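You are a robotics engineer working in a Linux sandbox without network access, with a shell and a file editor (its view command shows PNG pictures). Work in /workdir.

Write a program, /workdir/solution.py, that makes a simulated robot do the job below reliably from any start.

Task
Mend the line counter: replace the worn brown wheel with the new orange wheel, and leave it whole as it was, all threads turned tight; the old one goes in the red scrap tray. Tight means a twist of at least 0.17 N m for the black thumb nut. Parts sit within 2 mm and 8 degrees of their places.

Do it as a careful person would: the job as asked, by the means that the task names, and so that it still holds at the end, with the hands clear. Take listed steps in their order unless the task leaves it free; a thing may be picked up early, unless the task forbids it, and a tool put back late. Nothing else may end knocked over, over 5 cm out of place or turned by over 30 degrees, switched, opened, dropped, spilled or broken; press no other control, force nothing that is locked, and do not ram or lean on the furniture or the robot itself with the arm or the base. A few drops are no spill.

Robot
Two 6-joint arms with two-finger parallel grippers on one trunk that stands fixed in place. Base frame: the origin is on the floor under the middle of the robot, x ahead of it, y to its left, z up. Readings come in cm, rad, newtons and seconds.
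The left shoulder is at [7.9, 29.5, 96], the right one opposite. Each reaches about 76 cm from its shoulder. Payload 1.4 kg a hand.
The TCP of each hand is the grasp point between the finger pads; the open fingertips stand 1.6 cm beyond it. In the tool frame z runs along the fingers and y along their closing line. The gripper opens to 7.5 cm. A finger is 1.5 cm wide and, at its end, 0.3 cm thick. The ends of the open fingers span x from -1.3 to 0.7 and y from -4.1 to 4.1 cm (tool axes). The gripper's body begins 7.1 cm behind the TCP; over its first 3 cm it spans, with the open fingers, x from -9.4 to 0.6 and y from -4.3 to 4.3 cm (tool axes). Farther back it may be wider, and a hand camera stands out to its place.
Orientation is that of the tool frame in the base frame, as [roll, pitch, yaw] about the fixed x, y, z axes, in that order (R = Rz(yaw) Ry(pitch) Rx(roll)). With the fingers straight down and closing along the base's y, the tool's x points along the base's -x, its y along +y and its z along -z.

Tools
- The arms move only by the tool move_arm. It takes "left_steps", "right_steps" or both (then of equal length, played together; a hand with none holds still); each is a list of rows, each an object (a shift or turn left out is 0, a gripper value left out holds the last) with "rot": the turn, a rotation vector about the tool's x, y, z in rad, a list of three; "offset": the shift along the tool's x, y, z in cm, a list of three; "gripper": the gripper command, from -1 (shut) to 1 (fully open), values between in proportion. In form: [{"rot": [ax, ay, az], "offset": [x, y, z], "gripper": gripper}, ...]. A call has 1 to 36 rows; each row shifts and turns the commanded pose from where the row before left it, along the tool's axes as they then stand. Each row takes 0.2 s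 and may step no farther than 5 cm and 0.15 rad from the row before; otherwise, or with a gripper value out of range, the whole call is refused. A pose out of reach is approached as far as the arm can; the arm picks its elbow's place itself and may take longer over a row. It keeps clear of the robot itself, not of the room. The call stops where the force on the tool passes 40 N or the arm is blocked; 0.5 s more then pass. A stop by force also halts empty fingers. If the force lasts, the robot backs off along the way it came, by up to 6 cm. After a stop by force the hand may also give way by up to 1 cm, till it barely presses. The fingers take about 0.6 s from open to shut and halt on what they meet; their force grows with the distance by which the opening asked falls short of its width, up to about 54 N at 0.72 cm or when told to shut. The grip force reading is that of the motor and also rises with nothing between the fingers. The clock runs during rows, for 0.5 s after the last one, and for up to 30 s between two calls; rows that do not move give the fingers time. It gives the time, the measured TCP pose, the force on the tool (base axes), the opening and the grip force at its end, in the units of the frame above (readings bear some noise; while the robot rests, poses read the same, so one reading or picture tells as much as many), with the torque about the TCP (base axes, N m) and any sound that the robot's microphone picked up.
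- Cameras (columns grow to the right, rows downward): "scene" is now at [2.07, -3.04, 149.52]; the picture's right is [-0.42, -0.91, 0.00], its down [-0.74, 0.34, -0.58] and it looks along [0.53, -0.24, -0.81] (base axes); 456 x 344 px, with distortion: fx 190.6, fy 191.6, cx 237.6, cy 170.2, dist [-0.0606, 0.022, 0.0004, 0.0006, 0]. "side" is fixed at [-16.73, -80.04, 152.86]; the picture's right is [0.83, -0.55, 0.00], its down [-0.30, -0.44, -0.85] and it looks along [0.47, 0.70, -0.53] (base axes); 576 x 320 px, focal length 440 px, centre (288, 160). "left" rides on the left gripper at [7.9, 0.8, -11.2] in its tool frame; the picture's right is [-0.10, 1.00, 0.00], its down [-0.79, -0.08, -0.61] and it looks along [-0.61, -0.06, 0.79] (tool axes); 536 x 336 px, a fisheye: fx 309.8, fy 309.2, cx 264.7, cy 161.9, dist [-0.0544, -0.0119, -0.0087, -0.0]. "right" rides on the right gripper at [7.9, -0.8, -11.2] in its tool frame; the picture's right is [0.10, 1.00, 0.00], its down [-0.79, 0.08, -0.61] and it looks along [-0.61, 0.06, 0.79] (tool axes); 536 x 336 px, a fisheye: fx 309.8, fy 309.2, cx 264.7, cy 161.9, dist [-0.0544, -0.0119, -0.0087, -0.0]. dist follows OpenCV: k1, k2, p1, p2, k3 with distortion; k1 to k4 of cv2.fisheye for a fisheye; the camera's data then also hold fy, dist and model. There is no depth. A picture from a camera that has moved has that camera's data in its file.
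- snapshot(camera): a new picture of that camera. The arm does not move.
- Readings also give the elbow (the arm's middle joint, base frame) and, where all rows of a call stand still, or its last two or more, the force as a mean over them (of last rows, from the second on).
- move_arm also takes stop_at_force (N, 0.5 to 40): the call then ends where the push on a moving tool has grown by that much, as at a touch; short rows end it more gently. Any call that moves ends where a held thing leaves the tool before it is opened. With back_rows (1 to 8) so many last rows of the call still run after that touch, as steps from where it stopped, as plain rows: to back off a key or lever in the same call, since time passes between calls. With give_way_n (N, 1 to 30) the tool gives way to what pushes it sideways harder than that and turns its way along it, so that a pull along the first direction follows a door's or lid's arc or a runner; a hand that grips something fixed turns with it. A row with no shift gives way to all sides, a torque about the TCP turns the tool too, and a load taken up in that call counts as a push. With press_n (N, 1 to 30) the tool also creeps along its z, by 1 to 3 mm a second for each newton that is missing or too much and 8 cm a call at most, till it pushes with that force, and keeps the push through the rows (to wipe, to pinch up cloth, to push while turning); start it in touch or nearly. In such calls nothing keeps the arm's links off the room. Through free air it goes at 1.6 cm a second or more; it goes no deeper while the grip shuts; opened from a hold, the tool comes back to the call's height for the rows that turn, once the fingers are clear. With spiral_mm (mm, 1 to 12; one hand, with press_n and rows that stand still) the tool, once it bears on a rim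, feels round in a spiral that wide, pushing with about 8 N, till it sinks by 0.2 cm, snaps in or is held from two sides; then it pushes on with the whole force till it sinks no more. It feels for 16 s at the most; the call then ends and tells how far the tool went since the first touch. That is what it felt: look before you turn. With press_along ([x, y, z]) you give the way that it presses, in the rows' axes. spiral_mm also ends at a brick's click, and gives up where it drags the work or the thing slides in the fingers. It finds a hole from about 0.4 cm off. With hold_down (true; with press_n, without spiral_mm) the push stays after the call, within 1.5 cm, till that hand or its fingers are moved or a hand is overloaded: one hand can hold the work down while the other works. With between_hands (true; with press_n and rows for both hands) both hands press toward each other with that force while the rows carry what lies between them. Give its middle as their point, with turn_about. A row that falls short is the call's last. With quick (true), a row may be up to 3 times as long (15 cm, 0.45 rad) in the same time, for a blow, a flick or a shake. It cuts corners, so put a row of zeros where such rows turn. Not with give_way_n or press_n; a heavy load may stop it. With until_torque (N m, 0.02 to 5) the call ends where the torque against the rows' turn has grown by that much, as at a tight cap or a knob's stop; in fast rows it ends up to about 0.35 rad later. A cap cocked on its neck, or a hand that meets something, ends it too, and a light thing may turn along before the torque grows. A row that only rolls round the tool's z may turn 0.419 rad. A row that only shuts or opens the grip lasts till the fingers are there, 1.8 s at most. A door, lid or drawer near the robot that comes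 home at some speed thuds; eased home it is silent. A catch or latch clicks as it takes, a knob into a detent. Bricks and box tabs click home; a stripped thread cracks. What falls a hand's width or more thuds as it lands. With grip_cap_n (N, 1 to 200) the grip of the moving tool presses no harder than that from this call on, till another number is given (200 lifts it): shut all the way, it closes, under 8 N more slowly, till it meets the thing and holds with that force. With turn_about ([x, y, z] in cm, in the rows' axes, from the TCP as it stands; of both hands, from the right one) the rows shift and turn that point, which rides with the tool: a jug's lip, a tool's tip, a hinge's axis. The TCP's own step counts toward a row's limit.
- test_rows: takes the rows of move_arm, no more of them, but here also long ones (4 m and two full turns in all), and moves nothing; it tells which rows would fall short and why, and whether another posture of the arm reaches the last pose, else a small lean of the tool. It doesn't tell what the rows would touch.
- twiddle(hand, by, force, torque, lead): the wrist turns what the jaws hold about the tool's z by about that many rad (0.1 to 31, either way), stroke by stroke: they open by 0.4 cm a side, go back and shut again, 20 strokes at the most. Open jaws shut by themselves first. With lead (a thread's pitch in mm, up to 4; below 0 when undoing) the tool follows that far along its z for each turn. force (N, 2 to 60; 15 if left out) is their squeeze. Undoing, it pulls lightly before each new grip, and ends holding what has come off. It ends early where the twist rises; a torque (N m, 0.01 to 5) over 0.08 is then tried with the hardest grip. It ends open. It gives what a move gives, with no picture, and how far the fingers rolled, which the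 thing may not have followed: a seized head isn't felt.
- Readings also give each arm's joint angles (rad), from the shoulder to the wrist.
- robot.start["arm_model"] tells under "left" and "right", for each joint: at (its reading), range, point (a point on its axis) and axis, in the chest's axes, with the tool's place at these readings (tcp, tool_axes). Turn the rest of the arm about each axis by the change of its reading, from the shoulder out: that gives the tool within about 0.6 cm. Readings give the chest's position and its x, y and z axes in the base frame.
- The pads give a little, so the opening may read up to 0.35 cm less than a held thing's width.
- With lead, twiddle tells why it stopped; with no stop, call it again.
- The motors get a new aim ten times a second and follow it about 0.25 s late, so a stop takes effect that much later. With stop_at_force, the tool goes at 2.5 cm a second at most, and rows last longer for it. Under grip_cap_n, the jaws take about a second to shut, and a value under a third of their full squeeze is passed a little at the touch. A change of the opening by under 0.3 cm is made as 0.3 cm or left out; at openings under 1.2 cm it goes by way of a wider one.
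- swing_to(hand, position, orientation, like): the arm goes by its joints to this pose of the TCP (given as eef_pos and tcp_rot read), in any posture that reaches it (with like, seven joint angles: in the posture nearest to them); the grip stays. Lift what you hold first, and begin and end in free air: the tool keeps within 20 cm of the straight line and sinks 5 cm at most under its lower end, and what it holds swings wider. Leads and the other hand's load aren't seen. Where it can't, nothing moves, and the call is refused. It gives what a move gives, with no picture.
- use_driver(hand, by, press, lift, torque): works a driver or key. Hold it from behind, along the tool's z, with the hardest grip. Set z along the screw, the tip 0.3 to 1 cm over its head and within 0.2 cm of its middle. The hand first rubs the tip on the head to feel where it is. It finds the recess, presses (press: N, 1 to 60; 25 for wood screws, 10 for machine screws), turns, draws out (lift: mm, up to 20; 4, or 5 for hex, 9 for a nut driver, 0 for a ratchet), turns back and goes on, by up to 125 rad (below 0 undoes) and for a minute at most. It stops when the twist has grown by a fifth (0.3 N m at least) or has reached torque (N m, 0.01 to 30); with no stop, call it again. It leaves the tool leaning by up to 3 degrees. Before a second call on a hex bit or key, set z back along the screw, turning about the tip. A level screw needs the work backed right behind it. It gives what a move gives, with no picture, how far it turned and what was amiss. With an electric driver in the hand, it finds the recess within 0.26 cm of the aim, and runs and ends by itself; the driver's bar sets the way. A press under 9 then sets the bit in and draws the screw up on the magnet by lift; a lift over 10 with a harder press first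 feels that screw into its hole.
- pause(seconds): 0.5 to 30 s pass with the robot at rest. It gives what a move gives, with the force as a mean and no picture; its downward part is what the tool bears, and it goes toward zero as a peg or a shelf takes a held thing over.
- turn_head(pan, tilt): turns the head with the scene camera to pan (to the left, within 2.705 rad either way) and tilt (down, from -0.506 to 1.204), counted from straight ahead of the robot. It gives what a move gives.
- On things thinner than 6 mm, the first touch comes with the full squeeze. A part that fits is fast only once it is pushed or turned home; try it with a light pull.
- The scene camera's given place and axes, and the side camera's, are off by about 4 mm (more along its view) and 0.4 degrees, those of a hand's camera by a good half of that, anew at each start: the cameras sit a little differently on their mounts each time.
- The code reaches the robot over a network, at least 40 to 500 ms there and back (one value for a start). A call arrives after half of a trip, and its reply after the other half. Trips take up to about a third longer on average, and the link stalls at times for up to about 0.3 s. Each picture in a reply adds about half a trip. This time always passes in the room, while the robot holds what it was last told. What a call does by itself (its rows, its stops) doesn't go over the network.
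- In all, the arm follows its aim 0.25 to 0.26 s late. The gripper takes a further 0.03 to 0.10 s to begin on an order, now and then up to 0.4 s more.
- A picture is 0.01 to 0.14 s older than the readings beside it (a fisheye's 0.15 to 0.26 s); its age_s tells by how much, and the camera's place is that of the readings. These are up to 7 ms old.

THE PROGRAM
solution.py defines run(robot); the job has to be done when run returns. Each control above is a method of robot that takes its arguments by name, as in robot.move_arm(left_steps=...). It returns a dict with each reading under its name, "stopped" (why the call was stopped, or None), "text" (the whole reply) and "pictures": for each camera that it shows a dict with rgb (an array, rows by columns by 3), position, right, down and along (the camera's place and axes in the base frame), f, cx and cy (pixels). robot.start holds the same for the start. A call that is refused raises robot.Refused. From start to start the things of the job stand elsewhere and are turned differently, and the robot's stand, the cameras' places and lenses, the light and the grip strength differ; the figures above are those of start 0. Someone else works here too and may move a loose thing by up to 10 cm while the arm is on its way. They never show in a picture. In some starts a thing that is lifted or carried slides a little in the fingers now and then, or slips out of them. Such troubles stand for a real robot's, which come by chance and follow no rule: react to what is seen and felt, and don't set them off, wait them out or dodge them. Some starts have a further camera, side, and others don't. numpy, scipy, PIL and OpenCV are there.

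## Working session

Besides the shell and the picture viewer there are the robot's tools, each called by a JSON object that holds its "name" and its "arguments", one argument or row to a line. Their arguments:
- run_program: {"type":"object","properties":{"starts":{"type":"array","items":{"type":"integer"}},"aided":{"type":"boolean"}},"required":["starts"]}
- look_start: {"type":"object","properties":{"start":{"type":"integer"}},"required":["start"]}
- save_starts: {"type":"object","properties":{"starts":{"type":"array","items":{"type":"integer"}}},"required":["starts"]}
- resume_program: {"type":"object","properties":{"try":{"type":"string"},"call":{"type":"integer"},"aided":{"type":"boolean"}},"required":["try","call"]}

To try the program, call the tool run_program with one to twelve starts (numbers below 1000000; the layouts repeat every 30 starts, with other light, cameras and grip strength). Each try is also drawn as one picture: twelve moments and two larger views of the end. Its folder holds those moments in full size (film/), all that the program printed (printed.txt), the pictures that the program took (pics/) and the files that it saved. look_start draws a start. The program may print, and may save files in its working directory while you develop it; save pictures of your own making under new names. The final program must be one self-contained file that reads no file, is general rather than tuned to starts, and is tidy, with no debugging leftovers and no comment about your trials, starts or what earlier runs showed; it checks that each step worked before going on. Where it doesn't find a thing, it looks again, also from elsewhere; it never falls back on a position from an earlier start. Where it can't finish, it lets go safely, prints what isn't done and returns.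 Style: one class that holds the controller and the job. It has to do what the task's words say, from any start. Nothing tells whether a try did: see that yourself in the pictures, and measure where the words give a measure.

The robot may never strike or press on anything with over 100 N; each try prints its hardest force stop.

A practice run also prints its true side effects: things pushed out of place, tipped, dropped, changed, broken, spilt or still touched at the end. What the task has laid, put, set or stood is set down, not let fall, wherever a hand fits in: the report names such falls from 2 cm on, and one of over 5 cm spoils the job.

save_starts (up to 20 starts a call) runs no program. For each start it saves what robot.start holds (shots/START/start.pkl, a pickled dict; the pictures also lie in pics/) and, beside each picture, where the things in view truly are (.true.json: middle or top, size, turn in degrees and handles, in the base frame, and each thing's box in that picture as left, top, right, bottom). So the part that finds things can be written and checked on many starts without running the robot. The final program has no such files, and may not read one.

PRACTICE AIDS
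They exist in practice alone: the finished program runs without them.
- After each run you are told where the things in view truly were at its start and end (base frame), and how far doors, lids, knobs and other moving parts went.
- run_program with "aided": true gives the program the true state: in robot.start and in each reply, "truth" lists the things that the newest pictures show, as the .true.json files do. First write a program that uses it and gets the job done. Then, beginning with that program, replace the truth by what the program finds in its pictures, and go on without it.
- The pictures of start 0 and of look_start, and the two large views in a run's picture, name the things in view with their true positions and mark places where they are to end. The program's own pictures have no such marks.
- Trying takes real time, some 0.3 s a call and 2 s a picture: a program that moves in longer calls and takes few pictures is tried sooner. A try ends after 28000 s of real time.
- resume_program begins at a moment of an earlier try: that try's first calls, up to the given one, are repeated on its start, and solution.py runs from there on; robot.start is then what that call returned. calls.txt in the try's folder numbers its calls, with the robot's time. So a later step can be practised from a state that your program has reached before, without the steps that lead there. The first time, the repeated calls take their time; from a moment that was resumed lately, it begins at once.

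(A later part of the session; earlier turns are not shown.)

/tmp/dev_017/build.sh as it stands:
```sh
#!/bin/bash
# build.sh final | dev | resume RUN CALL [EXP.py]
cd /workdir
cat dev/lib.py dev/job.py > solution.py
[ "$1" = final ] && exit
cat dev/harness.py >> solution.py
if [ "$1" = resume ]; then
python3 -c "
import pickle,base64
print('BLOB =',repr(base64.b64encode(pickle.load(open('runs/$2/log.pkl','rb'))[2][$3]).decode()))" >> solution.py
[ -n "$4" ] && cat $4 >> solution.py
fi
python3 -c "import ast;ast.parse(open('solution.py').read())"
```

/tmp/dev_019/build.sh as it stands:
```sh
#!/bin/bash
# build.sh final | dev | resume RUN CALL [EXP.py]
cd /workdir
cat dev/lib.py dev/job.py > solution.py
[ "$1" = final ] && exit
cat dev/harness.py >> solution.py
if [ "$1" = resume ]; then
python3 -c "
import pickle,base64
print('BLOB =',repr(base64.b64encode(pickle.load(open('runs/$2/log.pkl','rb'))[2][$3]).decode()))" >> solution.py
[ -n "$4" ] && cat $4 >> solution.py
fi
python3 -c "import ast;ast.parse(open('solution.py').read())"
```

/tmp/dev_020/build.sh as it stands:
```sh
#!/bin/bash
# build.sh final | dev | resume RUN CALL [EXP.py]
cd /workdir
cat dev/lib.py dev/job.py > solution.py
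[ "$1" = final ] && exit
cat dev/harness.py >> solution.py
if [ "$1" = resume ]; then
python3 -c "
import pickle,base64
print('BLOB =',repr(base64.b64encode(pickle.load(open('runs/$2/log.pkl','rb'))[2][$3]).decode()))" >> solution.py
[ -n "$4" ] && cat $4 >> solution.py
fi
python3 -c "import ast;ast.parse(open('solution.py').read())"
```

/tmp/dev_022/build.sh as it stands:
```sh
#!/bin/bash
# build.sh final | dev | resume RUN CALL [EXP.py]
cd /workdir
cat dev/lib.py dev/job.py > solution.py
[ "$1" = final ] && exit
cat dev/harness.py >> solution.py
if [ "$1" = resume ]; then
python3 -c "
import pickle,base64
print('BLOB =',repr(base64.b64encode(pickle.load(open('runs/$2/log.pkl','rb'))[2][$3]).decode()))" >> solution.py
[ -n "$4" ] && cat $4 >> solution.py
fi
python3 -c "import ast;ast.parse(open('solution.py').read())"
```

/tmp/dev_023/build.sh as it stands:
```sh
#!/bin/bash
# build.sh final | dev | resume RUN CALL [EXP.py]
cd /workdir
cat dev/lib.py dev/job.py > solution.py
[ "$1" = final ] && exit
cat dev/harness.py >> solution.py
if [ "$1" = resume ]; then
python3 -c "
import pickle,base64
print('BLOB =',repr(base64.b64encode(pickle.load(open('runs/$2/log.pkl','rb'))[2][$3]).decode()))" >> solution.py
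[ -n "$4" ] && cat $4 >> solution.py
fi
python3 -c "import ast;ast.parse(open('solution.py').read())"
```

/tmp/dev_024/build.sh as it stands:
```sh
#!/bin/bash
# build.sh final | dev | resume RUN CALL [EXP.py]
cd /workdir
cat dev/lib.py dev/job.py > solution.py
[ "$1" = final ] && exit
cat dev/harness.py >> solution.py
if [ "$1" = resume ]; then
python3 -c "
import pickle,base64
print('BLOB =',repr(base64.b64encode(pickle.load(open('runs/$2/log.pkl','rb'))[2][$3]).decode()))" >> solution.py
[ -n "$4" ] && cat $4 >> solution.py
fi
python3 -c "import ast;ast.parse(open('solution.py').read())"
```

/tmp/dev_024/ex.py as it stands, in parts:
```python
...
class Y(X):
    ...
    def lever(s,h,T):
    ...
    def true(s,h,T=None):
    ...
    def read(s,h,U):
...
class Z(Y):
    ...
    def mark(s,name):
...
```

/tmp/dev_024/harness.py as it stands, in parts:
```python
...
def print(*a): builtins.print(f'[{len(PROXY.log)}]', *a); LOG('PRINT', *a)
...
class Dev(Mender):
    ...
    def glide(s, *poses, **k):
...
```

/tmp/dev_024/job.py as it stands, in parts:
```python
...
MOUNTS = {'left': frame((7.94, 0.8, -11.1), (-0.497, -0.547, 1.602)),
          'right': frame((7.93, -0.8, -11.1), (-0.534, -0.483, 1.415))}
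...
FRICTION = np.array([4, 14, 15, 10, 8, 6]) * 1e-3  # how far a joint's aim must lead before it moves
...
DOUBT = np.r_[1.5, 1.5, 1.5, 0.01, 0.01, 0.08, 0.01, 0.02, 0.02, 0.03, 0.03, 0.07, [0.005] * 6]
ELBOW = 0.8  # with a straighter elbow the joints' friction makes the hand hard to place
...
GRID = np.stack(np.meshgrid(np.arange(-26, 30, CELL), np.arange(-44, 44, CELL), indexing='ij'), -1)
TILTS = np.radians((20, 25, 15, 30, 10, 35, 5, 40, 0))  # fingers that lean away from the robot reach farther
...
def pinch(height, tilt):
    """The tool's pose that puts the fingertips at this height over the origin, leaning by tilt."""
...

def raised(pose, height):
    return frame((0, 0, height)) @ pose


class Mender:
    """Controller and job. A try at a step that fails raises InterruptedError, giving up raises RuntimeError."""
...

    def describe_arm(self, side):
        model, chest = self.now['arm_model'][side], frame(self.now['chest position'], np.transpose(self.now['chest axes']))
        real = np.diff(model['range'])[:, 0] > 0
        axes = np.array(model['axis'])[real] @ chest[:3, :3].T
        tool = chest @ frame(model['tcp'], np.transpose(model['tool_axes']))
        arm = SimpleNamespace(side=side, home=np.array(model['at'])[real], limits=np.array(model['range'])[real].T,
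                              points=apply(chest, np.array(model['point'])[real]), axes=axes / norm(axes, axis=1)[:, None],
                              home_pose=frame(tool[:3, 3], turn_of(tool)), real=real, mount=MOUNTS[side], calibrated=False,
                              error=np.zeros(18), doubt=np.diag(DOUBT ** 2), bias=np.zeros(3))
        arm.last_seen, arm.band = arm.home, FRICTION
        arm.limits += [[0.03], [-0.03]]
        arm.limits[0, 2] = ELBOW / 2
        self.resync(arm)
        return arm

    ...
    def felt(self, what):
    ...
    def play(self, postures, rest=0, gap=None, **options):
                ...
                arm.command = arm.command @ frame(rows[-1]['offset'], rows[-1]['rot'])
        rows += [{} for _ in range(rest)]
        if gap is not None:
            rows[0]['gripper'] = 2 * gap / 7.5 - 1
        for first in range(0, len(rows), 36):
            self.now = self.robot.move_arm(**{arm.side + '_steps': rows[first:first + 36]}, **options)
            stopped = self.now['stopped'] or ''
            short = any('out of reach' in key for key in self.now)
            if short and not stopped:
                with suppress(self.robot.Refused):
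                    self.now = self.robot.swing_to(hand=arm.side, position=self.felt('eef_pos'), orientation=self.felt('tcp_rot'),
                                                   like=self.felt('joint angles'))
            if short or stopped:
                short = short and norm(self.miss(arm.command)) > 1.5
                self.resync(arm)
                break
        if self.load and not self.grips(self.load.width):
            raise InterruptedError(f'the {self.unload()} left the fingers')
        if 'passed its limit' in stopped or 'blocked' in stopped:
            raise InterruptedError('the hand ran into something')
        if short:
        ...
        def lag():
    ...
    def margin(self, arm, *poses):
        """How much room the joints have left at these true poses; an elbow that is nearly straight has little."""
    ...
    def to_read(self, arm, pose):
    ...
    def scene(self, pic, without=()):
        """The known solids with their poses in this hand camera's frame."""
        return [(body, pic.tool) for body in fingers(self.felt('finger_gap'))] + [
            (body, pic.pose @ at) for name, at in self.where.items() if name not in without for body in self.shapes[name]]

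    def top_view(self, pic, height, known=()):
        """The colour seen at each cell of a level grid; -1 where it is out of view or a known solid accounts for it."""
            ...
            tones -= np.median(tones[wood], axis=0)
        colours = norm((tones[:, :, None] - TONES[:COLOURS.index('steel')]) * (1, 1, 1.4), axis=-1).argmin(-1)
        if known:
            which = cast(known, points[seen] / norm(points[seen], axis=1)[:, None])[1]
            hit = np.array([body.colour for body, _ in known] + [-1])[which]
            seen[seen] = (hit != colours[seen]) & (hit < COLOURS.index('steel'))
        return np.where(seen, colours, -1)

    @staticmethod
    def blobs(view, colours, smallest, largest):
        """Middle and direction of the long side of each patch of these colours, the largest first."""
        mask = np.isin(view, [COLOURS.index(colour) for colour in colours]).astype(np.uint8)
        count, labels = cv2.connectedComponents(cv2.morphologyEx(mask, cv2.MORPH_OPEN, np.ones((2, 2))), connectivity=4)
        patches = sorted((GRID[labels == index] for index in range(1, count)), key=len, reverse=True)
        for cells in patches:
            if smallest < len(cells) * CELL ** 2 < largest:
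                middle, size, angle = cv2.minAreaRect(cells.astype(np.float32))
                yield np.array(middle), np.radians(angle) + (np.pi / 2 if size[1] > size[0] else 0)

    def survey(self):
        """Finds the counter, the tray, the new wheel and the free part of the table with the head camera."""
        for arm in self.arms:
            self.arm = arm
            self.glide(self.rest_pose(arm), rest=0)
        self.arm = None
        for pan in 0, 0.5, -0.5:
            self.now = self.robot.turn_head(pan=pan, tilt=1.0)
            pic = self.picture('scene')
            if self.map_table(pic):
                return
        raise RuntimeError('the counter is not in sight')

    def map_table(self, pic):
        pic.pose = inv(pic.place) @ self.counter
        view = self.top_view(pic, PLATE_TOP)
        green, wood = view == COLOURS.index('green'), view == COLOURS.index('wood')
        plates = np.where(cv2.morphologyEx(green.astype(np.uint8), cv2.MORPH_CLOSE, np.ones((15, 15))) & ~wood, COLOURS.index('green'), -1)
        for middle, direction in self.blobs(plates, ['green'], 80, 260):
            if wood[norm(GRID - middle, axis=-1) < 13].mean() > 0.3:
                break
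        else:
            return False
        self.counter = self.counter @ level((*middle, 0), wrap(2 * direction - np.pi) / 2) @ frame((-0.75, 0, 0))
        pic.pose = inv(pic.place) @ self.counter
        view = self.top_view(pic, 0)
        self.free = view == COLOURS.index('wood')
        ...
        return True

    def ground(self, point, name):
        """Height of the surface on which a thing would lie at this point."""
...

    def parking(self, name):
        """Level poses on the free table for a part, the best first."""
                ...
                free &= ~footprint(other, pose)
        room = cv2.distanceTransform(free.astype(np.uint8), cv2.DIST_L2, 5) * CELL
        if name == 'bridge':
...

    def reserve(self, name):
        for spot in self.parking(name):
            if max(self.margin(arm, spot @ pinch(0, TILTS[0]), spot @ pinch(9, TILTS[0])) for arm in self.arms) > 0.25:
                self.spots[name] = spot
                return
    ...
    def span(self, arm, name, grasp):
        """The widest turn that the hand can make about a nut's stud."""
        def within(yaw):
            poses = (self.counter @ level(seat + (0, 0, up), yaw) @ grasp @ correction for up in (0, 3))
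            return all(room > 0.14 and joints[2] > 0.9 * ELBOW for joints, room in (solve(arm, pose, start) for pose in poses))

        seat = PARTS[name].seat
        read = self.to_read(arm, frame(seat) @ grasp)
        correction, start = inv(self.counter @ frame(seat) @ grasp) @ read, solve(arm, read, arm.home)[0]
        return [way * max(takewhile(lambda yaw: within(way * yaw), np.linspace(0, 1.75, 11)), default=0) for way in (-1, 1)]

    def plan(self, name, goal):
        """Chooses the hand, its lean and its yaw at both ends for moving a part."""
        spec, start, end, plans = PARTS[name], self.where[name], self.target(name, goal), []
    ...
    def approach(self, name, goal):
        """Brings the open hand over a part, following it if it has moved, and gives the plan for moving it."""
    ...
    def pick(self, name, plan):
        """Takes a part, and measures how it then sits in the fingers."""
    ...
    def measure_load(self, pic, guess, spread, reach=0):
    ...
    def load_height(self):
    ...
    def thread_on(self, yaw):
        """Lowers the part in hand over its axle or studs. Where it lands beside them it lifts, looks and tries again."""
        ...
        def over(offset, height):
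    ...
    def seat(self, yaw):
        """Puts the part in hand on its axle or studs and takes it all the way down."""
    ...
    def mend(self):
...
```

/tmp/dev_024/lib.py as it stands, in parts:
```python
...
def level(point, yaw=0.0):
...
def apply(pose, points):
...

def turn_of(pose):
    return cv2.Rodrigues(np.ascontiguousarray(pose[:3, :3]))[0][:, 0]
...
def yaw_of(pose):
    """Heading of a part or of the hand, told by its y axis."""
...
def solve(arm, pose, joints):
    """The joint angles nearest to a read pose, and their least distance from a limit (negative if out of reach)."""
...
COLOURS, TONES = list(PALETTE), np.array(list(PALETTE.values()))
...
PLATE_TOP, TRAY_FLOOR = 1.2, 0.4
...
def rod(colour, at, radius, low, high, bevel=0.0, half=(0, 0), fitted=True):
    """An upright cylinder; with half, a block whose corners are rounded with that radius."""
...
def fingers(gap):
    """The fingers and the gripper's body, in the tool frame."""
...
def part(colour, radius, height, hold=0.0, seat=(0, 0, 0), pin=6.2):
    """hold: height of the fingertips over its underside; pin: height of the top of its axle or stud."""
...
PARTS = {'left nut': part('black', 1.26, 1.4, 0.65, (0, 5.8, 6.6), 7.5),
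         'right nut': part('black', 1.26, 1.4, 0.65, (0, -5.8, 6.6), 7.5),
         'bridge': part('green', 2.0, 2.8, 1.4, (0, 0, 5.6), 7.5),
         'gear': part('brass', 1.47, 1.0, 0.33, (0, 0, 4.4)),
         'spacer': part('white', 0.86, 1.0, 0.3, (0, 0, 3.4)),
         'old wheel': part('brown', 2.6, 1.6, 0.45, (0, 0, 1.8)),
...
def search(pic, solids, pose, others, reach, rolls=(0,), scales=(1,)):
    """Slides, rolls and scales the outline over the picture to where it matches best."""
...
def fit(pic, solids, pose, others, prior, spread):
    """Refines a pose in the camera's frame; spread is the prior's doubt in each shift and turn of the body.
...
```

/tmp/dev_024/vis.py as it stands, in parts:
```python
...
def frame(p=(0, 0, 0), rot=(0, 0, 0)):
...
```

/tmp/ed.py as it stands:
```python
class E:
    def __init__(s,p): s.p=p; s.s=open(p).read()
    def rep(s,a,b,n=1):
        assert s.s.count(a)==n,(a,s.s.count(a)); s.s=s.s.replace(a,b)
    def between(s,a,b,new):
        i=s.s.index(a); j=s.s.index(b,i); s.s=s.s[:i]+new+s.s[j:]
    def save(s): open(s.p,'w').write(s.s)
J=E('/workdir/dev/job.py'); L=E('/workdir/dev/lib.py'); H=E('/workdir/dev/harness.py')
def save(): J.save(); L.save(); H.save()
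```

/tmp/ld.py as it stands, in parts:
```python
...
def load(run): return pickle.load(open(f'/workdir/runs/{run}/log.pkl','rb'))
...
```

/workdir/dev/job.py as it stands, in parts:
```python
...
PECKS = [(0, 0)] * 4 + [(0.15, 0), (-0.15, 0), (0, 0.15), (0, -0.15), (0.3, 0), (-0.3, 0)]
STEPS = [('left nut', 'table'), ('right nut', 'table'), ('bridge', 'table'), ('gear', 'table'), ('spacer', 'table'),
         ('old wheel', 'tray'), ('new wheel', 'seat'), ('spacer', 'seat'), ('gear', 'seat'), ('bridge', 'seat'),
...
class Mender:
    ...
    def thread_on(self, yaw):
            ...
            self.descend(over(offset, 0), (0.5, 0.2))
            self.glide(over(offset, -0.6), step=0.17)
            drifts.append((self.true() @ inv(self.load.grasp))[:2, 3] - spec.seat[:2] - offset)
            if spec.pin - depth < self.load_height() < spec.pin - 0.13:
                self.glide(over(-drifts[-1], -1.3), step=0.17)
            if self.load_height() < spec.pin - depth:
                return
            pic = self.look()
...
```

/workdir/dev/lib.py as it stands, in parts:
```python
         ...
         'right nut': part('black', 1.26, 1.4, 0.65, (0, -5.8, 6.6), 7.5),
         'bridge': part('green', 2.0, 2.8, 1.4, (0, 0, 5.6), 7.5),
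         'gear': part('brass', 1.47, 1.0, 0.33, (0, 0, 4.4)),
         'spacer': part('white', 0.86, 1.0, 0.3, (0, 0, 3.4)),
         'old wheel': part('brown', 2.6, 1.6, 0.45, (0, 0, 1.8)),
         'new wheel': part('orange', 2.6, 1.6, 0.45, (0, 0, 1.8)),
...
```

```bash
cd /workdir && cat > /tmp/e1.py <<'EOF'
exec(open('/tmp/ed.py').read())
L.rep("part('green', 2.0, 2.8, 1.4,","part('green', 2.0, 2.8, 1.25,")
L.rep("2.6, 1.6, 0.45,","2.6, 1.6, 0.3,",2)
J.rep("""            self.glide(over(offset, -0.6), step=0.17)
            drifts.append((self.true() @ inv(self.load.grasp))[:2, 3] - spec.seat[:2] - offset)
            if spec.pin - depth < self.load_height() < spec.pin - 0.13:
                self.glide(over(-drifts[-1], -1.3), step=0.17)
""","""            drifts.append((self.true() @ inv(self.load.grasp))[:2, 3] - spec.seat[:2] - offset)
            self.glide(over(offset, -0.6), step=0.17)
            if spec.pin - depth < self.load_height() < spec.pin - 0.11:  # caught in the mouth of its bore
                self.glide(*(over(way, -1.0) for way in WIGGLE), step=0.2)
""")
J.rep("STEPS = [","WIGGLE = [(-0.5, 0), (0, 0.4), (0.3, 0), (0, -0.4), (-0.5, 0), (0, 0)]\nSTEPS = [")
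save()
EOF
python3 /tmp/e1.py
cat > /tmp/x_ins.py <<'EOF'
def resume(m):
    name = 'new wheel'
    m.tried = []; m.mark('===== 6 new wheel -> seat')
    plan = m.approach(name, 'seat'); m.pick(name, plan)
    for k in range(8):
        m.mark('===== 6 new wheel -> seat')
        try: m.thread_on(plan.end_yaw + 0.1 * (k % 3 - 1))
        except InterruptedError as e: print(e)
        m.glide(raised(m.true(), 3), step=1)
        m.glide(frame((-3, 2 * (-1) ** k, 0)) @ m.true(), step=2)
EOF
dev/build.sh resume 024_start45 263 /tmp/x_ins.py; python3 -c "
import pickle;L=pickle.load(open('/workdir/runs/024_start45/log.pkl','rb'));print(263 in L[2])"; sed -n 260,266p runs/024_start45/calls.txt | cut -c1-120
```

```text
True
260 473.2 s move_arm
261 474.7 s move_arm
262 476.7 s move_arm
263 476.9 s snapshot
264 481.6 s move_arm
265 484.8 s move_arm
266 485.0 s snapshot
```

{"name": "resume_program", "arguments": {
  "try": "024_start45",
  "call": 263,
  "aided": true
}}

```text
start 45: the program ran to its end; ended at 683 s after 111 calls; force stops 0; side effects: counter wheel is still touched; picture: runs/025_start45/film.png
truly, at the start (base frame, cm): new orange wheel middle [54.5, -1.1, 74.8], turned -47.0 degrees; dial bridge middle [46.5, -10.5, 81.0], turned -90.0 degrees; black thumb nut middle [46.5, -4.7, 81.3], turned -90.0 degrees; black thumb nut middle [46.5, -16.3, 81.3], turned -90.0 degrees; worn brown wheel middle [46.5, -10.5, 76.6], turned -90.0 degrees; scrap tray top [35.2, -12.9, 74.4], turned 96.0 degrees; red scrap tray middle [35.2, -12.9, 75.5], turned 96.0 degrees; leaflet middle [72.0, -12.7, 87.3], turned -93.0 degrees
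truly, at the end (base frame, cm): new orange wheel middle [43.5, -12.2, 84.4], turned -67.0 degrees; white spacer middle [39.9, -23.7, 74.5], turned -90.0 degrees; brass counter gear middle [43.3, 1.5, 74.5], turned -90.0 degrees; dial bridge middle [36.3, 3.7, 75.4], turned -90.0 degrees; black thumb nut middle [38.2, -28.4, 74.7], turned -94.0 degrees; black thumb nut middle [44.9, -23.0, 74.7], turned -9.0 degrees; worn brown wheel middle [34.8, -13.2, 75.2], turned -90.0 degrees; scrap tray top [35.2, -12.9, 74.4], turned 96.0 degrees; red scrap tray middle [35.2, -12.9, 75.5], turned 96.0 degrees; leaflet middle [72.0, -12.7, 87.3], turned -93.0 degrees
```

```bash
cd /workdir && python3 /tmp/pk.py 025 | cut -c1-190; grep -c "glide miss" runs/025_start45/dbg.txt; grep "glide miss\|MARK\|arrived" runs/025_start45/dbg.txt | sed 's/glide miss \[[^]]*\]//' | cut -c1-130 | head -70
```

```text
new [(1, 8)]
new stage1 [-0.13 -0.05] [0.07 0.06] stage2 [-0.11 -0.04  0.14] [0.12 0.08 0.11] true-est [-0.07 -0.06  0.09] [0.04 0.04 0.01]
30
0 477 MARK ===== 6 new wheel -> seat
7 493  F [0.2, -0.4, 0.7]
8 495  F [-1.7, -3.0, 1.5]
9 496  F [-2.5, -2.4, 3.0]
9 496 arrived True [-2.91 -1.44 0.35]
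11 498 MARK ===== 6 new wheel -> seat
22 523  F [-1.0, 0.7, 0.5] load [-0.3 -0.15 6.51] true (([-0.4, -0.2, 6.6]), -73.0, 0)
23 524  F [-3.2, -2.3, 1.1] load [-0.42 -0.18 6.09] true (([-0.5, -0.3, 6.2]), -73.0, 1)
24 527  F [-4.0, -2.2, 4.9] load [-0.4 -0.17 6.05] true (([-0.5, -0.2, 6.2]), -73.0, 1)
25 532  F [-1.7, -1.8, -0.1] load [0.03 0.04 5.07] true (([0. , 0. , 5.2]), -73.0, 0)
27 535 MARK ===== 6 new wheel -> seat
36 551  F [0.5, 0.0, 0.3] load [-0.08 -0.03 6.8] true (([-0.1, -0.1, 6.9]), -67.0, 0)
37 552  F [-0.2, -0.4, 1.3] load [-0.1 -0.04 6.41] true (([-0.1, -0.1, 6.5]), -67.0, 0)
38 554  F [0.5, -0.2, 1.2] load [0.05 0.06 5.58] true (([0. , -0.1, 5.6]), -67.0, 0)
40 558 MARK ===== 6 new wheel -> seat
48 572  F [0.1, 0.1, 1.2] load [-0.1 0. 6.8] true (([-0.2, -0.1, 6.9]), -62.0, 0)
49 573  F [-1.0, -0.1, 0.3] load [-0.05 0. 6.32] true (([-0.1, -0.1, 6.4]), -62.0, 0)
50 575  F [-0.3, 0.5, 0.2] load [0.05 0.08 5.64] true (([0. , 0. , 5.7]), -62.0, 0)
52 579 MARK ===== 6 new wheel -> seat
60 591  F [0.0, -0.4, 1.4] load [-0.06 0.01 6.8] true (([-0.1, -0.1, 6.9]), -73.0, 0)
61 593  F [-0.5, -0.4, 0.9] load [-0.03 0.07 6.47] true (([-0.1, 0. , 6.6]), -73.0, 0)
62 595  F [-0.4, 0.9, 1.8] load [0.01 0.06 5.51] true (([0. , 0. , 5.6]), -73.0, 1)
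64 598 MARK ===== 6 new wheel -> seat
71 610  F [0.2, 0.1, 0.5] load [-0.1 -0.04 6.71] true (([-0.2, -0.1, 6.8]), -67.0, 1)
72 611  F [-0.1, 0.3, 1.1] load [-0.09 0. 6.44] true (([-0.1, -0.1, 6.5]), -67.0, 1)
73 613  F [-0.7, 0.1, 3.3] load [0.11 0.1 5.89] true (([0.1, 0. , 6.]), -67.0, 0)
74 619  F [-2.8, -2.1, -0.5] load [0.02 0.05 5.11] true (([0. , 0. , 5.2]), -67.0, 0)
76 622 MARK ===== 6 new wheel -> seat
84 634  F [1.1, 0.6, 0.8] load [-0.15 0. 6.81] true (([-0.2, -0.1, 6.9]), -61.0, 1)
85 636  F [0.0, -0.2, 0.2] load [-0.07 -0.02 6.33] true (([-0.2, -0.1, 6.4]), -61.0, 1)
86 638  F [0.8, 0.2, 0.5] load [0.06 0.08 5.65] true (([0. , 0. , 5.7]), -61.0, 1)
88 642 MARK ===== 6 new wheel -> seat
94 650  F [-1.3, -0.6, 0.1] load [-0.06 -0.14 6.79] true (([-0.2, -0.1, 6.9]), -73.0, 1)
95 652  F [0.5, 0.8, 1.1] load [-0.02 -0.15 6.38] true (([-0.2, -0.1, 6.5]), -73.0, 1)
96 654  F [1.1, 0.8, 1.7] load [0.14 0.04 5.83] true (([0. , 0. , 5.9]), -73.0, 1)
97 659  F [-2.2, -1.9, -0.3] load [0.06 0.01 5.23] true (([0. , 0. , 5.3]), -73.0, 0)
99 663 MARK ===== 6 new wheel -> seat
107 676  F [0.3, 0.0, 1.0] load [-0.16 -0.05 6.73] true (([-0.2, -0.1, 6.8]), -67.0, 1)
108 677  F [-1.2, -0.1, 0.6] load [-0.1 -0.02 6.31] true (([-0.2, -0.1, 6.4]), -67.0, 1)
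109 679  F [-1.3, 0.2, 0.0] load [0.1 0.07 5.64] true (([0. , 0. , 5.7]), -67.0, 1)
```

```bash
cd /workdir && for d in runs/01[7-9]_start* runs/02[0-4]_start*; do [ -f $d/dbg.txt ] && grep -q "left the tool\|left the fingers" $d/dbg.txt && { echo "== $d"; grep -B1 -A0 "left the tool" $d/dbg.txt | cut -c1-150 | head -4; }; done 2>/dev/null | head -90; awk 'length>120' dev/lib.py dev/job.py | wc -l
```

```text
== runs/019_start1
464 976 stroke [-0.28 -0.2 0.2] M [-0.01, -0.01, -0.05] grip 4.05 0.0 true (([0. , 5.8, 6.6]), 4.0, 0)
466 982 STOPPED stopped in row 9 (left hand): the held thing left the tool; the commanded pose is now the measured one
--
481 1023 glide miss [4.17 -1.1 1.67] F [1.3, -0.7, 1.2]
== runs/019_start13
572 1033 stroke [0.5 -0.57 0.62] M [-0.02, -0.04, -0.06] grip 3.98 0.2 true (([0. , 5.8, 6.6]), 20.0, 0)
574 1038 STOPPED stopped in row 7 (left hand): the held thing left the tool; the commanded pose is now the measured one
--
590 1071 glide miss [0.08 0.01 1.56] F [2.4, 0.3, 0.9]
== runs/019_start27
214 364 sight gear good 0.96 share 0.62 n 46 [0.03 -0.02 4.38] moved [-0.53 0.8 -0.24] rot [0. 0.2 -0.1] true (([0. , 0. , 4.4]), -90.0, 0)
215 367 STOPPED stopped in row 6 (right hand): the held thing left the tool; the commanded pose is now the measured one
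== runs/019_start5
661 1146 stroke [0.33 -0.57 0.78] M [-0.08, -0.05, -0.04] grip 4.07 0.0 true (([0. , -5.8, 6.6]), -69.0, 0)
663 1152 STOPPED stopped in row 8 (right hand): the held thing left the tool; the commanded pose is now the measured one
--
684 1195 stroke [0.08 -0. 0.45] M [0.02, -0.04, -0.04] grip 4.0 0.1 true (([0. , -5.8, 6.6]), -107.0, 0)
== runs/019_start7
237 380 sight bridge good 0.93 share 0.69 n 264 [0.03 -0.02 5.6] moved [0.69 1.42 0.01] rot [-0.1 0.3 0.2] true (([0. , 0. , 5.6]), -90.0, 0)
239 384 STOPPED stopped in row 8 (left hand): the held thing left the tool; the commanded pose is now the measured one
== runs/022_start24
352 662 sight gear good 0.94 share 0.71 n 50 [-8.49 18.6 0.1] moved [0.36 -0.85 0.19] rot [0. 0.1 -60.] true (([-8.3, 18.4, 0.]), -50.0, 0)
353 664 STOPPED stopped in row 5 (left hand): the held thing left the tool; the commanded pose is now the measured one
== runs/022_start26
== runs/023_start13
307 533 sight old wheel good 0.99 share 0.74 n 132 [0.14 0.01 1.72] moved [1.51 0.72 -0.8] rot [0. -0.1 0.1] true (([0. , 0. , 1.8]), -90.0, 0)
308 536 STOPPED stopped in row 5 (left hand): the held thing left the tool; the commanded pose is now the measured one
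== runs/023_start44
246 398 sight bridge good 0.96 share 0.68 n 282 [0.03 0.04 5.59] moved [0.81 1.57 -0.11] rot [-0. 0. 0.1] true (([0. , 0. , 5.6]), -90.0, 0)
248 402 STOPPED stopped in row 7 (left hand): the held thing left the tool; the commanded pose is now the measured one
== runs/023_start59
246 431 look good 0.87 share 0.63 n 342 tip [-3.64 12.51 4.63] moved [0.81 -2.02 -0.63]
247 433 STOPPED stopped in row 3 (right hand): the held thing left the tool; the commanded pose is now the measured one
== runs/024_start34
345 616 sight gear good 0.96 share 0.68 n 49 [-9.3 -11.62 0.07] moved [0.12 -0.16 -0.48] rot [-0. 0.3 -20.4] true (([-9.1, -11.7, 0.]), -90.0, 0)
346 619 STOPPED stopped in row 7 (left hand): the held thing left the tool; the commanded pose is now the measured one
== runs/024_start46
258 449 sight bridge good 0.92 share 0.70 n 271 [0.01 0.01 5.59] moved [-0.43 -0.14 -0.12] rot [0. 0.5 0.1] true (([0. , 0. , 5.6]), -90.0, 0)
260 453 STOPPED stopped in row 4 (left hand): the held thing left the tool; the commanded pose is now the measured one
31
```

```bash
cd /workdir && cp -r dev /tmp/dev_025; awk 'length>120 {print FILENAME":"FNR": "$0}' dev/lib.py dev/job.py
```

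```text
dev/lib.py:160:         walls = [((0, side * 4.85, 0), (5.5, 0)) for side in (-1, 1)] + [((side * 5.85, 0, 0), (0, 4.5)) for side in (-1, 1)]
dev/lib.py:374:     return SimpleNamespace(pose=pose, good=matched.mean(), share=edge.share, count=matched.sum(), information=information)
dev/job.py:55:         model, chest = self.now['arm_model'][side], frame(self.now['chest position'], np.transpose(self.now['chest axes']))
dev/job.py:60:                               points=apply(chest, np.array(model['point'])[real]), axes=axes / norm(axes, axis=1)[:, None],
dev/job.py:61:                               home_pose=frame(tool[:3, 3], turn_of(tool)), real=real, mount=MOUNTS[side], calibrated=False,
dev/job.py:72:         return frame(self.now[arm.side + '_eef_pos'], Rotation.from_euler('xyz', self.now[arm.side + '_tcp_rot']).as_matrix())
dev/job.py:101:                     self.now = self.robot.swing_to(hand=arm.side, position=self.felt('eef_pos'), orientation=self.felt('tcp_rot'),
dev/job.py:157:             arm.band = np.clip(np.abs(arm.lead) + (lag() - settled) * np.sign(arm.lead), 0.05 * FRICTION, 2.2 * FRICTION)
dev/job.py:273:         pic.place = frame(pic.position, Rotation.from_matrix(np.transpose([pic.right, pic.down, pic.along])).as_matrix())
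dev/job.py:284:             pose = search(pic, solids, pic.pose, others, 60, np.linspace(-0.15, 0.15, 7), (0.94, 1, 1.06)) if wide else pic.pose
dev/job.py:303:         noise = 3 * lever @ inv(found.information + 1e-3 * np.eye(6)) @ lever.T + np.diag(np.repeat((0.02, 0.002), 3) ** 2)
dev/job.py:309:         arm.error, arm.doubt, arm.last_seen = arm.error * lasting + gain @ surprise, doubt - gain @ effect @ doubt, joints
dev/job.py:318:             found = fit(pic, solids, search(pic, solids, nominal, [], 16), [], nominal, (0.4, 0.4, 0.4, 0.005, 0.005, 0.005))
dev/job.py:332:             (body, pic.pose @ at) for name, at in self.where.items() if name not in without for body in self.shapes[name]]
dev/job.py:377:         plates = np.where(cv2.morphologyEx(green.astype(np.uint8), cv2.MORPH_CLOSE, np.ones((15, 15))) & ~wood, COLOURS.index('green'), -1)
dev/job.py:392:             for middle, direction in self.blobs(self.top_view(pic, PARTS[name].height / 2), [PARTS[name].colour], *area):
dev/job.py:409:         found = fit(pic, solids, search(pic, solids, prior, others, reach, rolls) if reach else prior, others, prior, spread)
dev/job.py:485:             return norm(np.maximum(np.abs(local) - half, 0), axis=-1) < (0.1 if name in ('stand', 'tray') else PARTS[name].radius)
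dev/job.py:495:         score = np.minimum(room, 3) - 0.1 * norm((GRID - (-8, 0)) * (1, 0.8), axis=-1) - 0.15 * np.maximum(GRID[..., 0] + 3, 0)
dev/job.py:532:             return all(room > 0.14 and joints[2] > 0.9 * ELBOW for joints, room in (solve(arm, pose, start) for pose in poses))
dev/job.py:537:         return [way * max(takewhile(lambda yaw: within(way * yaw), np.linspace(0, 1.75, 11)), default=0) for way in (-1, 1)]
dev/job.py:548:             plan = SimpleNamespace(arm=arm, grasp=pinch(spec.hold, tilt), width=width - 0.05, gap=width + 1.5, turn=turn,
dev/job.py:630:         self.where[name] = level((*pose[:2, 3], self.ground(pose[:, 3], name) if height is None else height), yaw_of(pose))
dev/job.py:657:                 near = norm(np.maximum(np.abs(GRID - point[:2]) - (0, 5.5 * (name == 'bridge')), 0), axis=-1) < PARTS[name].radius + 0.8
dev/job.py:672:         """Lowers the part in hand over its axle or studs. Where it lands beside them it lifts, looks and tries again."""
dev/job.py:695:             self.measure_load(pic, raised(landed, spec.pin - 0.05 - landed[2, 3]), (0.3, 0.3, 0.1, 0.02, 0.02, 0.03), reach=8)
dev/job.py:704:             self.glide(level((*seat[:2], max(height - 2, seat[2] - 0.4 if height > seat[2] + 0.8 else seat[2] - 1)), yaw)
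dev/job.py:718:         poses = (level(point + (0, 0, height), first + (last - first) * part) @ grasp for part, height in zip(parts, heights))
dev/job.py:768:                 return self.glide(*(level(point + (0, 0, 2), yaw) @ self.load.grasp for yaw in (high, plan.yaw)), step=1.0, rest=0)
dev/job.py:787:         """Turns a nut down till it is tight, the last of the way in short steps with a reading of the twist after each."""
dev/job.py:817:         """One try at taking a part to the table, the tray or its seat. Where no hand reaches both places, it ends on the table."""
```

```bash
cd /workdir && cat > /tmp/e2.py <<'EOF'
exec(open('/tmp/ed.py').read())
L.rep("""        walls = [((0, side * 4.85, 0), (5.5, 0)) for side in (-1, 1)] + [((side * 5.85, 0, 0), (0, 4.5)) for side in (-1, 1)]
        return [rod('red', np.add(at, middle), 0.15, 0, 3, half=half) for middle, half in walls] + [
            rod('red', at, 0.3, 0, TRAY_FLOOR, half=(5.5, 4.5))]
""","""        walls = [rod('red', np.add(at, (0, y, 0)), 0.15, 0, 3, half=(5.5, 0)) for y in (-4.85, 4.85)]
        walls += [rod('red', np.add(at, (x, 0, 0)), 0.15, 0, 3, half=(0, 4.5)) for x in (-5.85, 5.85)]
        return walls + [rod('red', at, 0.3, 0, TRAY_FLOOR, half=(5.5, 4.5))]
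""")
L.rep("""    return SimpleNamespace(pose=pose, good=matched.mean(), share=edge.share, count=matched.sum(), information=information)""",
"""    return SimpleNamespace(pose=pose, good=matched.mean(), share=edge.share, count=matched.sum(),
                           information=information)""")
L.rep("""def turn_of(pose):""","""def raised(pose, height):
    return frame((0, 0, height)) @ pose


def turn_of(pose):""")
J.rep("""def raised(pose, height):
    return frame((0, 0, height)) @ pose


""","")
J.between("    def describe_arm(self, side):","        arm.limits += ",'''    def describe_arm(self, side):
        """An arm's joints in the base frame, and what is known so far of its errors."""
        model = self.now['arm_model'][side]
        chest = frame(self.now['chest position'], np.transpose(self.now['chest axes']))
        real = np.diff(model['range'])[:, 0] > 0
        points, axes = apply(chest, np.array(model['point'])[real]), np.array(model['axis'])[real] @ chest[:3, :3].T
        tool, home = chest @ frame(model['tcp'], np.transpose(model['tool_axes'])), np.array(model['at'])[real]
        arm = SimpleNamespace(side=side, real=real, points=points, axes=axes / norm(axes, axis=1)[:, None],
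                              limits=np.array(model['range'])[real].T, home=home, last_seen=home,
                              home_pose=frame(tool[:3, 3], turn_of(tool)), mount=MOUNTS[side], calibrated=False,
                              error=np.zeros(18), doubt=np.diag(DOUBT ** 2), bias=np.zeros(3), band=FRICTION)
''')
J.rep("""        return frame(self.now[arm.side + '_eef_pos'], Rotation.from_euler('xyz', self.now[arm.side + '_tcp_rot']).as_matrix())
""","""        turn = Rotation.from_euler('xyz', self.now[arm.side + '_tcp_rot'])
        return frame(self.now[arm.side + '_eef_pos'], turn.as_matrix())
""")
J.rep("""            if short and not stopped:
                with suppress(self.robot.Refused):
                    self.now = self.robot.swing_to(hand=arm.side, position=self.felt('eef_pos'), orientation=self.felt('tcp_rot'),
                                                   like=self.felt('joint angles'))
""","""            if short and not stopped:  # a swing to where the hand is brings the command back there
                with suppress(self.robot.Refused):
                    self.now = self.robot.swing_to(hand=arm.side, position=self.felt('eef_pos'),
                                                   orientation=self.felt('tcp_rot'), like=self.felt('joint angles'))
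""")
J.rep("""            arm.band = np.clip(np.abs(arm.lead) + (lag() - settled) * np.sign(arm.lead), 0.05 * FRICTION, 2.2 * FRICTION)
""","""            needed = np.abs(arm.lead) + (lag() - settled) * np.sign(arm.lead)
            arm.band = np.clip(needed, 0.05 * FRICTION, 2.2 * FRICTION)
""")
J.rep("""        pic.place = frame(pic.position, Rotation.from_matrix(np.transpose([pic.right, pic.down, pic.along])).as_matrix())
""","""        turn = Rotation.from_matrix(np.transpose([pic.right, pic.down, pic.along]))
        pic.place = frame(pic.position, turn.as_matrix())
""")
J.rep("""            pose = search(pic, solids, pic.pose, others, 60, np.linspace(-0.15, 0.15, 7), (0.94, 1, 1.06)) if wide else pic.pose
""","""            pose = pic.pose
            if wide:
                pose = search(pic, solids, pose, others, 60, np.linspace(-0.15, 0.15, 7), (0.94, 1, 1.06))
""")
J.rep("""        noise = 3 * lever @ inv(found.information + 1e-3 * np.eye(6)) @ lever.T + np.diag(np.repeat((0.02, 0.002), 3) ** 2)
""","""        noise = 3 * lever @ inv(found.information + 1e-3 * np.eye(6)) @ lever.T
        noise += np.diag(np.repeat((0.02, 0.002), 3) ** 2)
""")
J.rep("""        arm.error, arm.doubt, arm.last_seen = arm.error * lasting + gain @ surprise, doubt - gain @ effect @ doubt, joints
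""","""        arm.error, arm.doubt = arm.error * lasting + gain @ surprise, doubt - gain @ effect @ doubt
        arm.last_seen = joints
""")
J.rep("""            found = fit(pic, solids, search(pic, solids, nominal, [], 16), [], nominal, (0.4, 0.4, 0.4, 0.005, 0.005, 0.005))
""","""            rough = search(pic, solids, nominal, [], 16)
            found = fit(pic, solids, rough, [], nominal, (0.4, 0.4, 0.4, 0.005, 0.005, 0.005))
""")
J.rep("""        return [(body, pic.tool) for body in fingers(self.felt('finger_gap'))] + [
            (body, pic.pose @ at) for name, at in self.where.items() if name not in without for body in self.shapes[name]]
""","""        things = [(body, pic.pose @ at) for name, at in self.where.items() if name not in without
                  for body in self.shapes[name]]
        return [(body, pic.tool) for body in fingers(self.felt('finger_gap'))] + things
""")
J.rep("""    def map_table(self, pic):
""","""    def map_table(self, pic):
        \"\"\"Notes what a picture of the head camera shows; False if the counter is not in it.\"\"\"
""")
J.rep("""        plates = np.where(cv2.morphologyEx(green.astype(np.uint8), cv2.MORPH_CLOSE, np.ones((15, 15))) & ~wood, COLOURS.index('green'), -1)
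""","""        filled = cv2.morphologyEx(green.astype(np.uint8), cv2.MORPH_CLOSE, np.ones((15, 15)))
        plates = np.where(filled & ~wood, COLOURS.index('green'), -1)
""")
J.rep("""            for middle, direction in self.blobs(self.top_view(pic, PARTS[name].height / 2), [PARTS[name].colour], *area):
                if norm(middle) < 36 and self.free[norm(GRID - middle, axis=-1) < PARTS[name].radius + 4].mean() > 0.15:
""","""            spec = PARTS[name]
            for middle, direction in self.blobs(self.top_view(pic, spec.height / 2), [spec.colour], *area):
                if norm(middle) < 36 and self.free[norm(GRID - middle, axis=-1) < spec.radius + 4].mean() > 0.15:
""")
J.rep("""        found = fit(pic, solids, search(pic, solids, prior, others, reach, rolls) if reach else prior, others, prior, spread)
""","""        rough = search(pic, solids, prior, others, reach, rolls) if reach else prior
        found = fit(pic, solids, rough, others, prior, spread)
""")
J.between("    def parking(self, name):","        room = cv2.distanceTransform(free",'''    @staticmethod
    def footprint(name, pose, border=0.0):
        """The cells that a thing covers at this pose, with a border round it."""
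        local = apply(inv(pose), np.dstack([GRID, 0 * GRID[..., 0]]))[..., :2]
        half = {'stand': (5.6, 7.5), 'tray': (6, 5), 'bridge': (0, 5.5)}.get(name, (0, 0))
        radius = 0.1 if name in ('stand', 'tray') else PARTS[name].radius
        return norm(np.maximum(np.abs(local) - half, 0), axis=-1) < radius + border

    def parking(self, name):
        """Level poses on the free table for a part, the best first: roomy, near the counter and on the robot's side."""
        free = self.free.copy()
        for other, pose in (*self.where.items(), *self.spots.items()):
            if other != name:
                free &= ~self.footprint(other, pose)
''')
J.rep("""        score = np.minimum(room, 3) - 0.1 * norm((GRID - (-8, 0)) * (1, 0.8), axis=-1) - 0.15 * np.maximum(GRID[..., 0] + 3, 0)
""","""        away, beyond = norm((GRID - (-8, 0)) * (1, 0.8), axis=-1), np.maximum(GRID[..., 0] + 3, 0)
        score = np.minimum(room, 3) - 0.1 * away - 0.15 * beyond
""")
J.rep("""    def reserve(self, name):
""","""    def reserve(self, name):
        \"\"\"Chooses the place where a part is to wait.\"\"\"
""")
J.rep("""            if max(self.margin(arm, spot @ pinch(0, TILTS[0]), spot @ pinch(9, TILTS[0])) for arm in self.arms) > 0.25:
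""","""            poses = [spot @ pinch(height, TILTS[0]) for height in (0, 9)]
            if max(self.margin(arm, *poses) for arm in self.arms) > 0.25:
""")
J.between("        def within(yaw):","    def plan(self",'''        def within(yaw):
            poses = (self.counter @ level(seat + (0, 0, up), yaw) @ grasp @ correction for up in (0, 3))
            postures = (solve(arm, pose, start) for pose in poses)
            return all(room > 0.14 and joints[2] > 0.9 * ELBOW for joints, room in postures)

        seat, yaws = PARTS[name].seat, np.linspace(0, 1.75, 11)
        read = self.to_read(arm, frame(seat) @ grasp)
        correction, start = inv(self.counter @ frame(seat) @ grasp) @ read, solve(arm, read, arm.home)[0]
        return [max(takewhile(within, way * yaws), key=abs, default=0) for way in (-1, 1)]

''')
J.rep("""            plan = SimpleNamespace(arm=arm, grasp=pinch(spec.hold, tilt), width=width - 0.05, gap=width + 1.5, turn=turn,
                                   tilt=tilt, trim=np.zeros(3), goal=goal)
""","""            plan = SimpleNamespace(arm=arm, goal=goal, tilt=tilt, turn=turn, grasp=pinch(spec.hold, tilt),
                                   width=width - 0.05, gap=width + 1.5, trim=np.zeros(3))
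""")
J.rep("""        self.where[name] = level((*pose[:2, 3], self.ground(pose[:, 3], name) if height is None else height), yaw_of(pose))
""","""        if height is None:
            height = self.ground(pose[:, 3], name)
        self.where[name] = level((*pose[:2, 3], height), yaw_of(pose))
""")
J.rep("""                near = norm(np.maximum(np.abs(GRID - point[:2]) - (0, 5.5 * (name == 'bridge')), 0), axis=-1) < PARTS[name].radius + 0.8
                if taken[near].mean() < 0.12:
""","""                if taken[self.footprint(name, frame(point), 0.8)].mean() < 0.12:
""")
J.rep('''"""Lowers the part in hand over its axle or studs. Where it lands beside them it lifts, looks and tries again."""''',
 '''"""Lowers the part in hand over its axle or studs; if it lands beside them, lifts, looks and tries again."""''')
J.rep("""            self.measure_load(pic, raised(landed, spec.pin - 0.05 - landed[2, 3]), (0.3, 0.3, 0.1, 0.02, 0.02, 0.03), reach=8)
""","""            on_top = raised(landed, spec.pin - 0.05 - landed[2, 3])
            self.measure_load(pic, on_top, (0.3, 0.3, 0.1, 0.02, 0.02, 0.03), reach=8)
""")
J.rep("""            self.glide(level((*seat[:2], max(height - 2, seat[2] - 0.4 if height > seat[2] + 0.8 else seat[2] - 1)), yaw)
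                       @ self.load.grasp, step=0.35)
""","""            push = 0.4 if height > seat[2] + 0.8 else 1.0
            self.glide(level((*seat[:2], max(height - 2, seat[2] - push)), yaw) @ self.load.grasp, step=0.35)
""")
J.rep("""        poses = (level(point + (0, 0, height), first + (last - first) * part) @ grasp for part, height in zip(parts, heights))
""","""        yaws = first + (last - first) * parts
        poses = (level(point + (0, 0, height), yaw) @ grasp for yaw, height in zip(yaws, heights))
""")
J.rep("""                return self.glide(*(level(point + (0, 0, 2), yaw) @ self.load.grasp for yaw in (high, plan.yaw)), step=1.0, rest=0)
""","""                clear = (level(point + (0, 0, 2), yaw) @ self.load.grasp for yaw in (high, plan.yaw))
                return self.glide(*clear, step=1.0, rest=0)
""")
J.rep('''"""Turns a nut down till it is tight, the last of the way in short steps with a reading of the twist after each."""''',
'''"""Turns a nut down till it is tight, the last of the way in short steps, reading the twist after each."""''')
J.rep('''"""One try at taking a part to the table, the tray or its seat. Where no hand reaches both places, it ends on the table."""''',
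'''"""One try at taking a part to its goal. Where no hand reaches both places, the part ends on the table."""''')
save()
EOF
python3 /tmp/e2.py; awk 'length>120 {print FILENAME":"FNR": "$0}' dev/lib.py dev/job.py
cat > /tmp/replay.py <<'EOF'
import sys,pickle,numpy as np
run=sys.argv[1]; src=open('/workdir/dev/lib.py').read()+open('/workdir/dev/job.py').read()
if len(sys.argv)>2: exec(open(sys.argv[2]).read())
exec(src)
start,log,_=pickle.load(open(f'/workdir/runs/{run}/log.pkl','rb'))
class R:
    class Refused(Exception): pass
    def __init__(s): s.start=start; s.n=0
    def __getattr__(s,name):
        def f(**k):
            a,b,r=log[s.n]; s.n+=1
            if a!=name or b!=k: print(run,'DIFF at',s.n,a,name,str(b)[:150],str(k)[:150]); sys.exit()
            return r
        return f
r=R(); globals()['run'](r) if False else Mender(r).mend(); print(sys.argv[1],'same',r.n,len(log))
EOF
cat > /tmp/undo.py <<'EOF'
src=src.replace("2.8, 1.25,","2.8, 1.4,").replace("2.6, 1.6, 0.3,","2.6, 1.6, 0.45,")
a=src.index("            drifts.append"); b=src.index("            if self.load_height() < spec.pin - depth:")
src=src[:a]+"""            self.glide(over(offset, -0.6), step=0.17)
            drifts.append((self.true() @ inv(self.load.grasp))[:2, 3] - spec.seat[:2] - offset)
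            if spec.pin - depth < self.load_height() < spec.pin - 0.13:
                self.glide(over(-drifts[-1], -1.3), step=0.17)
"""+src[b:]
EOF
nproc; for s in 34 45 46 35; do OMP_NUM_THREADS=1 python3 /tmp/replay.py 024_start$s /tmp/undo.py 2>&1 | tail -2 | cut -c1-400 & done; wait
```

```text
2
                            ~~~~^^^^^^^^^^^^^^^^^^^^^^^^^^^^^^^^^^^^^
FileNotFoundError: [Errno 2] No such file or directory: '/workdir/runs/<function run at 0x7f01f13b8040>/log.pkl'
                            ~~~~^^^^^^^^^^^^^^^^^^^^^^^^^^^^^^^^^^^^^
FileNotFoundError: [Errno 2] No such file or directory: '/workdir/runs/<function run at 0x7f92c0df4040>/log.pkl'
                            ~~~~^^^^^^^^^^^^^^^^^^^^^^^^^^^^^^^^^^^^^
FileNotFoundError: [Errno 2] No such file or directory: '/workdir/runs/<function run at 0x7feda1418040>/log.pkl'
                            ~~~~^^^^^^^^^^^^^^^^^^^^^^^^^^^^^^^^^^^^^
FileNotFoundError: [Errno 2] No such file or directory: '/workdir/runs/<function run at 0x7f7b0b4a4040>/log.pkl'
```

```bash
cd /workdir && sed -i "s/^run=sys.argv\[1\]/RUN=sys.argv[1]/; s/{run}/{RUN}/; s/print(run,/print(RUN,/; s/globals()\['run'\](r) if False else //" /tmp/replay.py; time (for s in 34 45 46 35; do OMP_NUM_THREADS=1 python3 /tmp/replay.py 024_start$s /tmp/undo.py 2>&1 | tail -2 | cut -c1-400 & done; wait)
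```

```text
Giving up: the bridge is not to be found. Not done: bridge to the table, gear to the table, spacer to the table, old wheel to the tray, new wheel to the seat, spacer to the seat, gear to the seat, bridge to the seat, left nut to the seat, right nut to the seat
024_start46 same 321 321
Done: the new wheel is in, both nuts are tight and the old wheel lies in the tray.
024_start45 same 720 720
Done: the new wheel is in, both nuts are tight and the old wheel lies in the tray.
024_start35 same 728 728
Done: the new wheel is in, both nuts are tight and the old wheel lies in the tray.
024_start34 same 643 643
real	1m44.596s
user	3m24.360s
sys	0m1.689s
```

```bash
cd /workdir && dev/build.sh final; python3 -c "import ast;ast.parse(open('solution.py').read())"; wc -l solution.py; rm -rf /tmp/dev_026; cp -r dev /tmp/dev_026
```

```text
1310 solution.py
```

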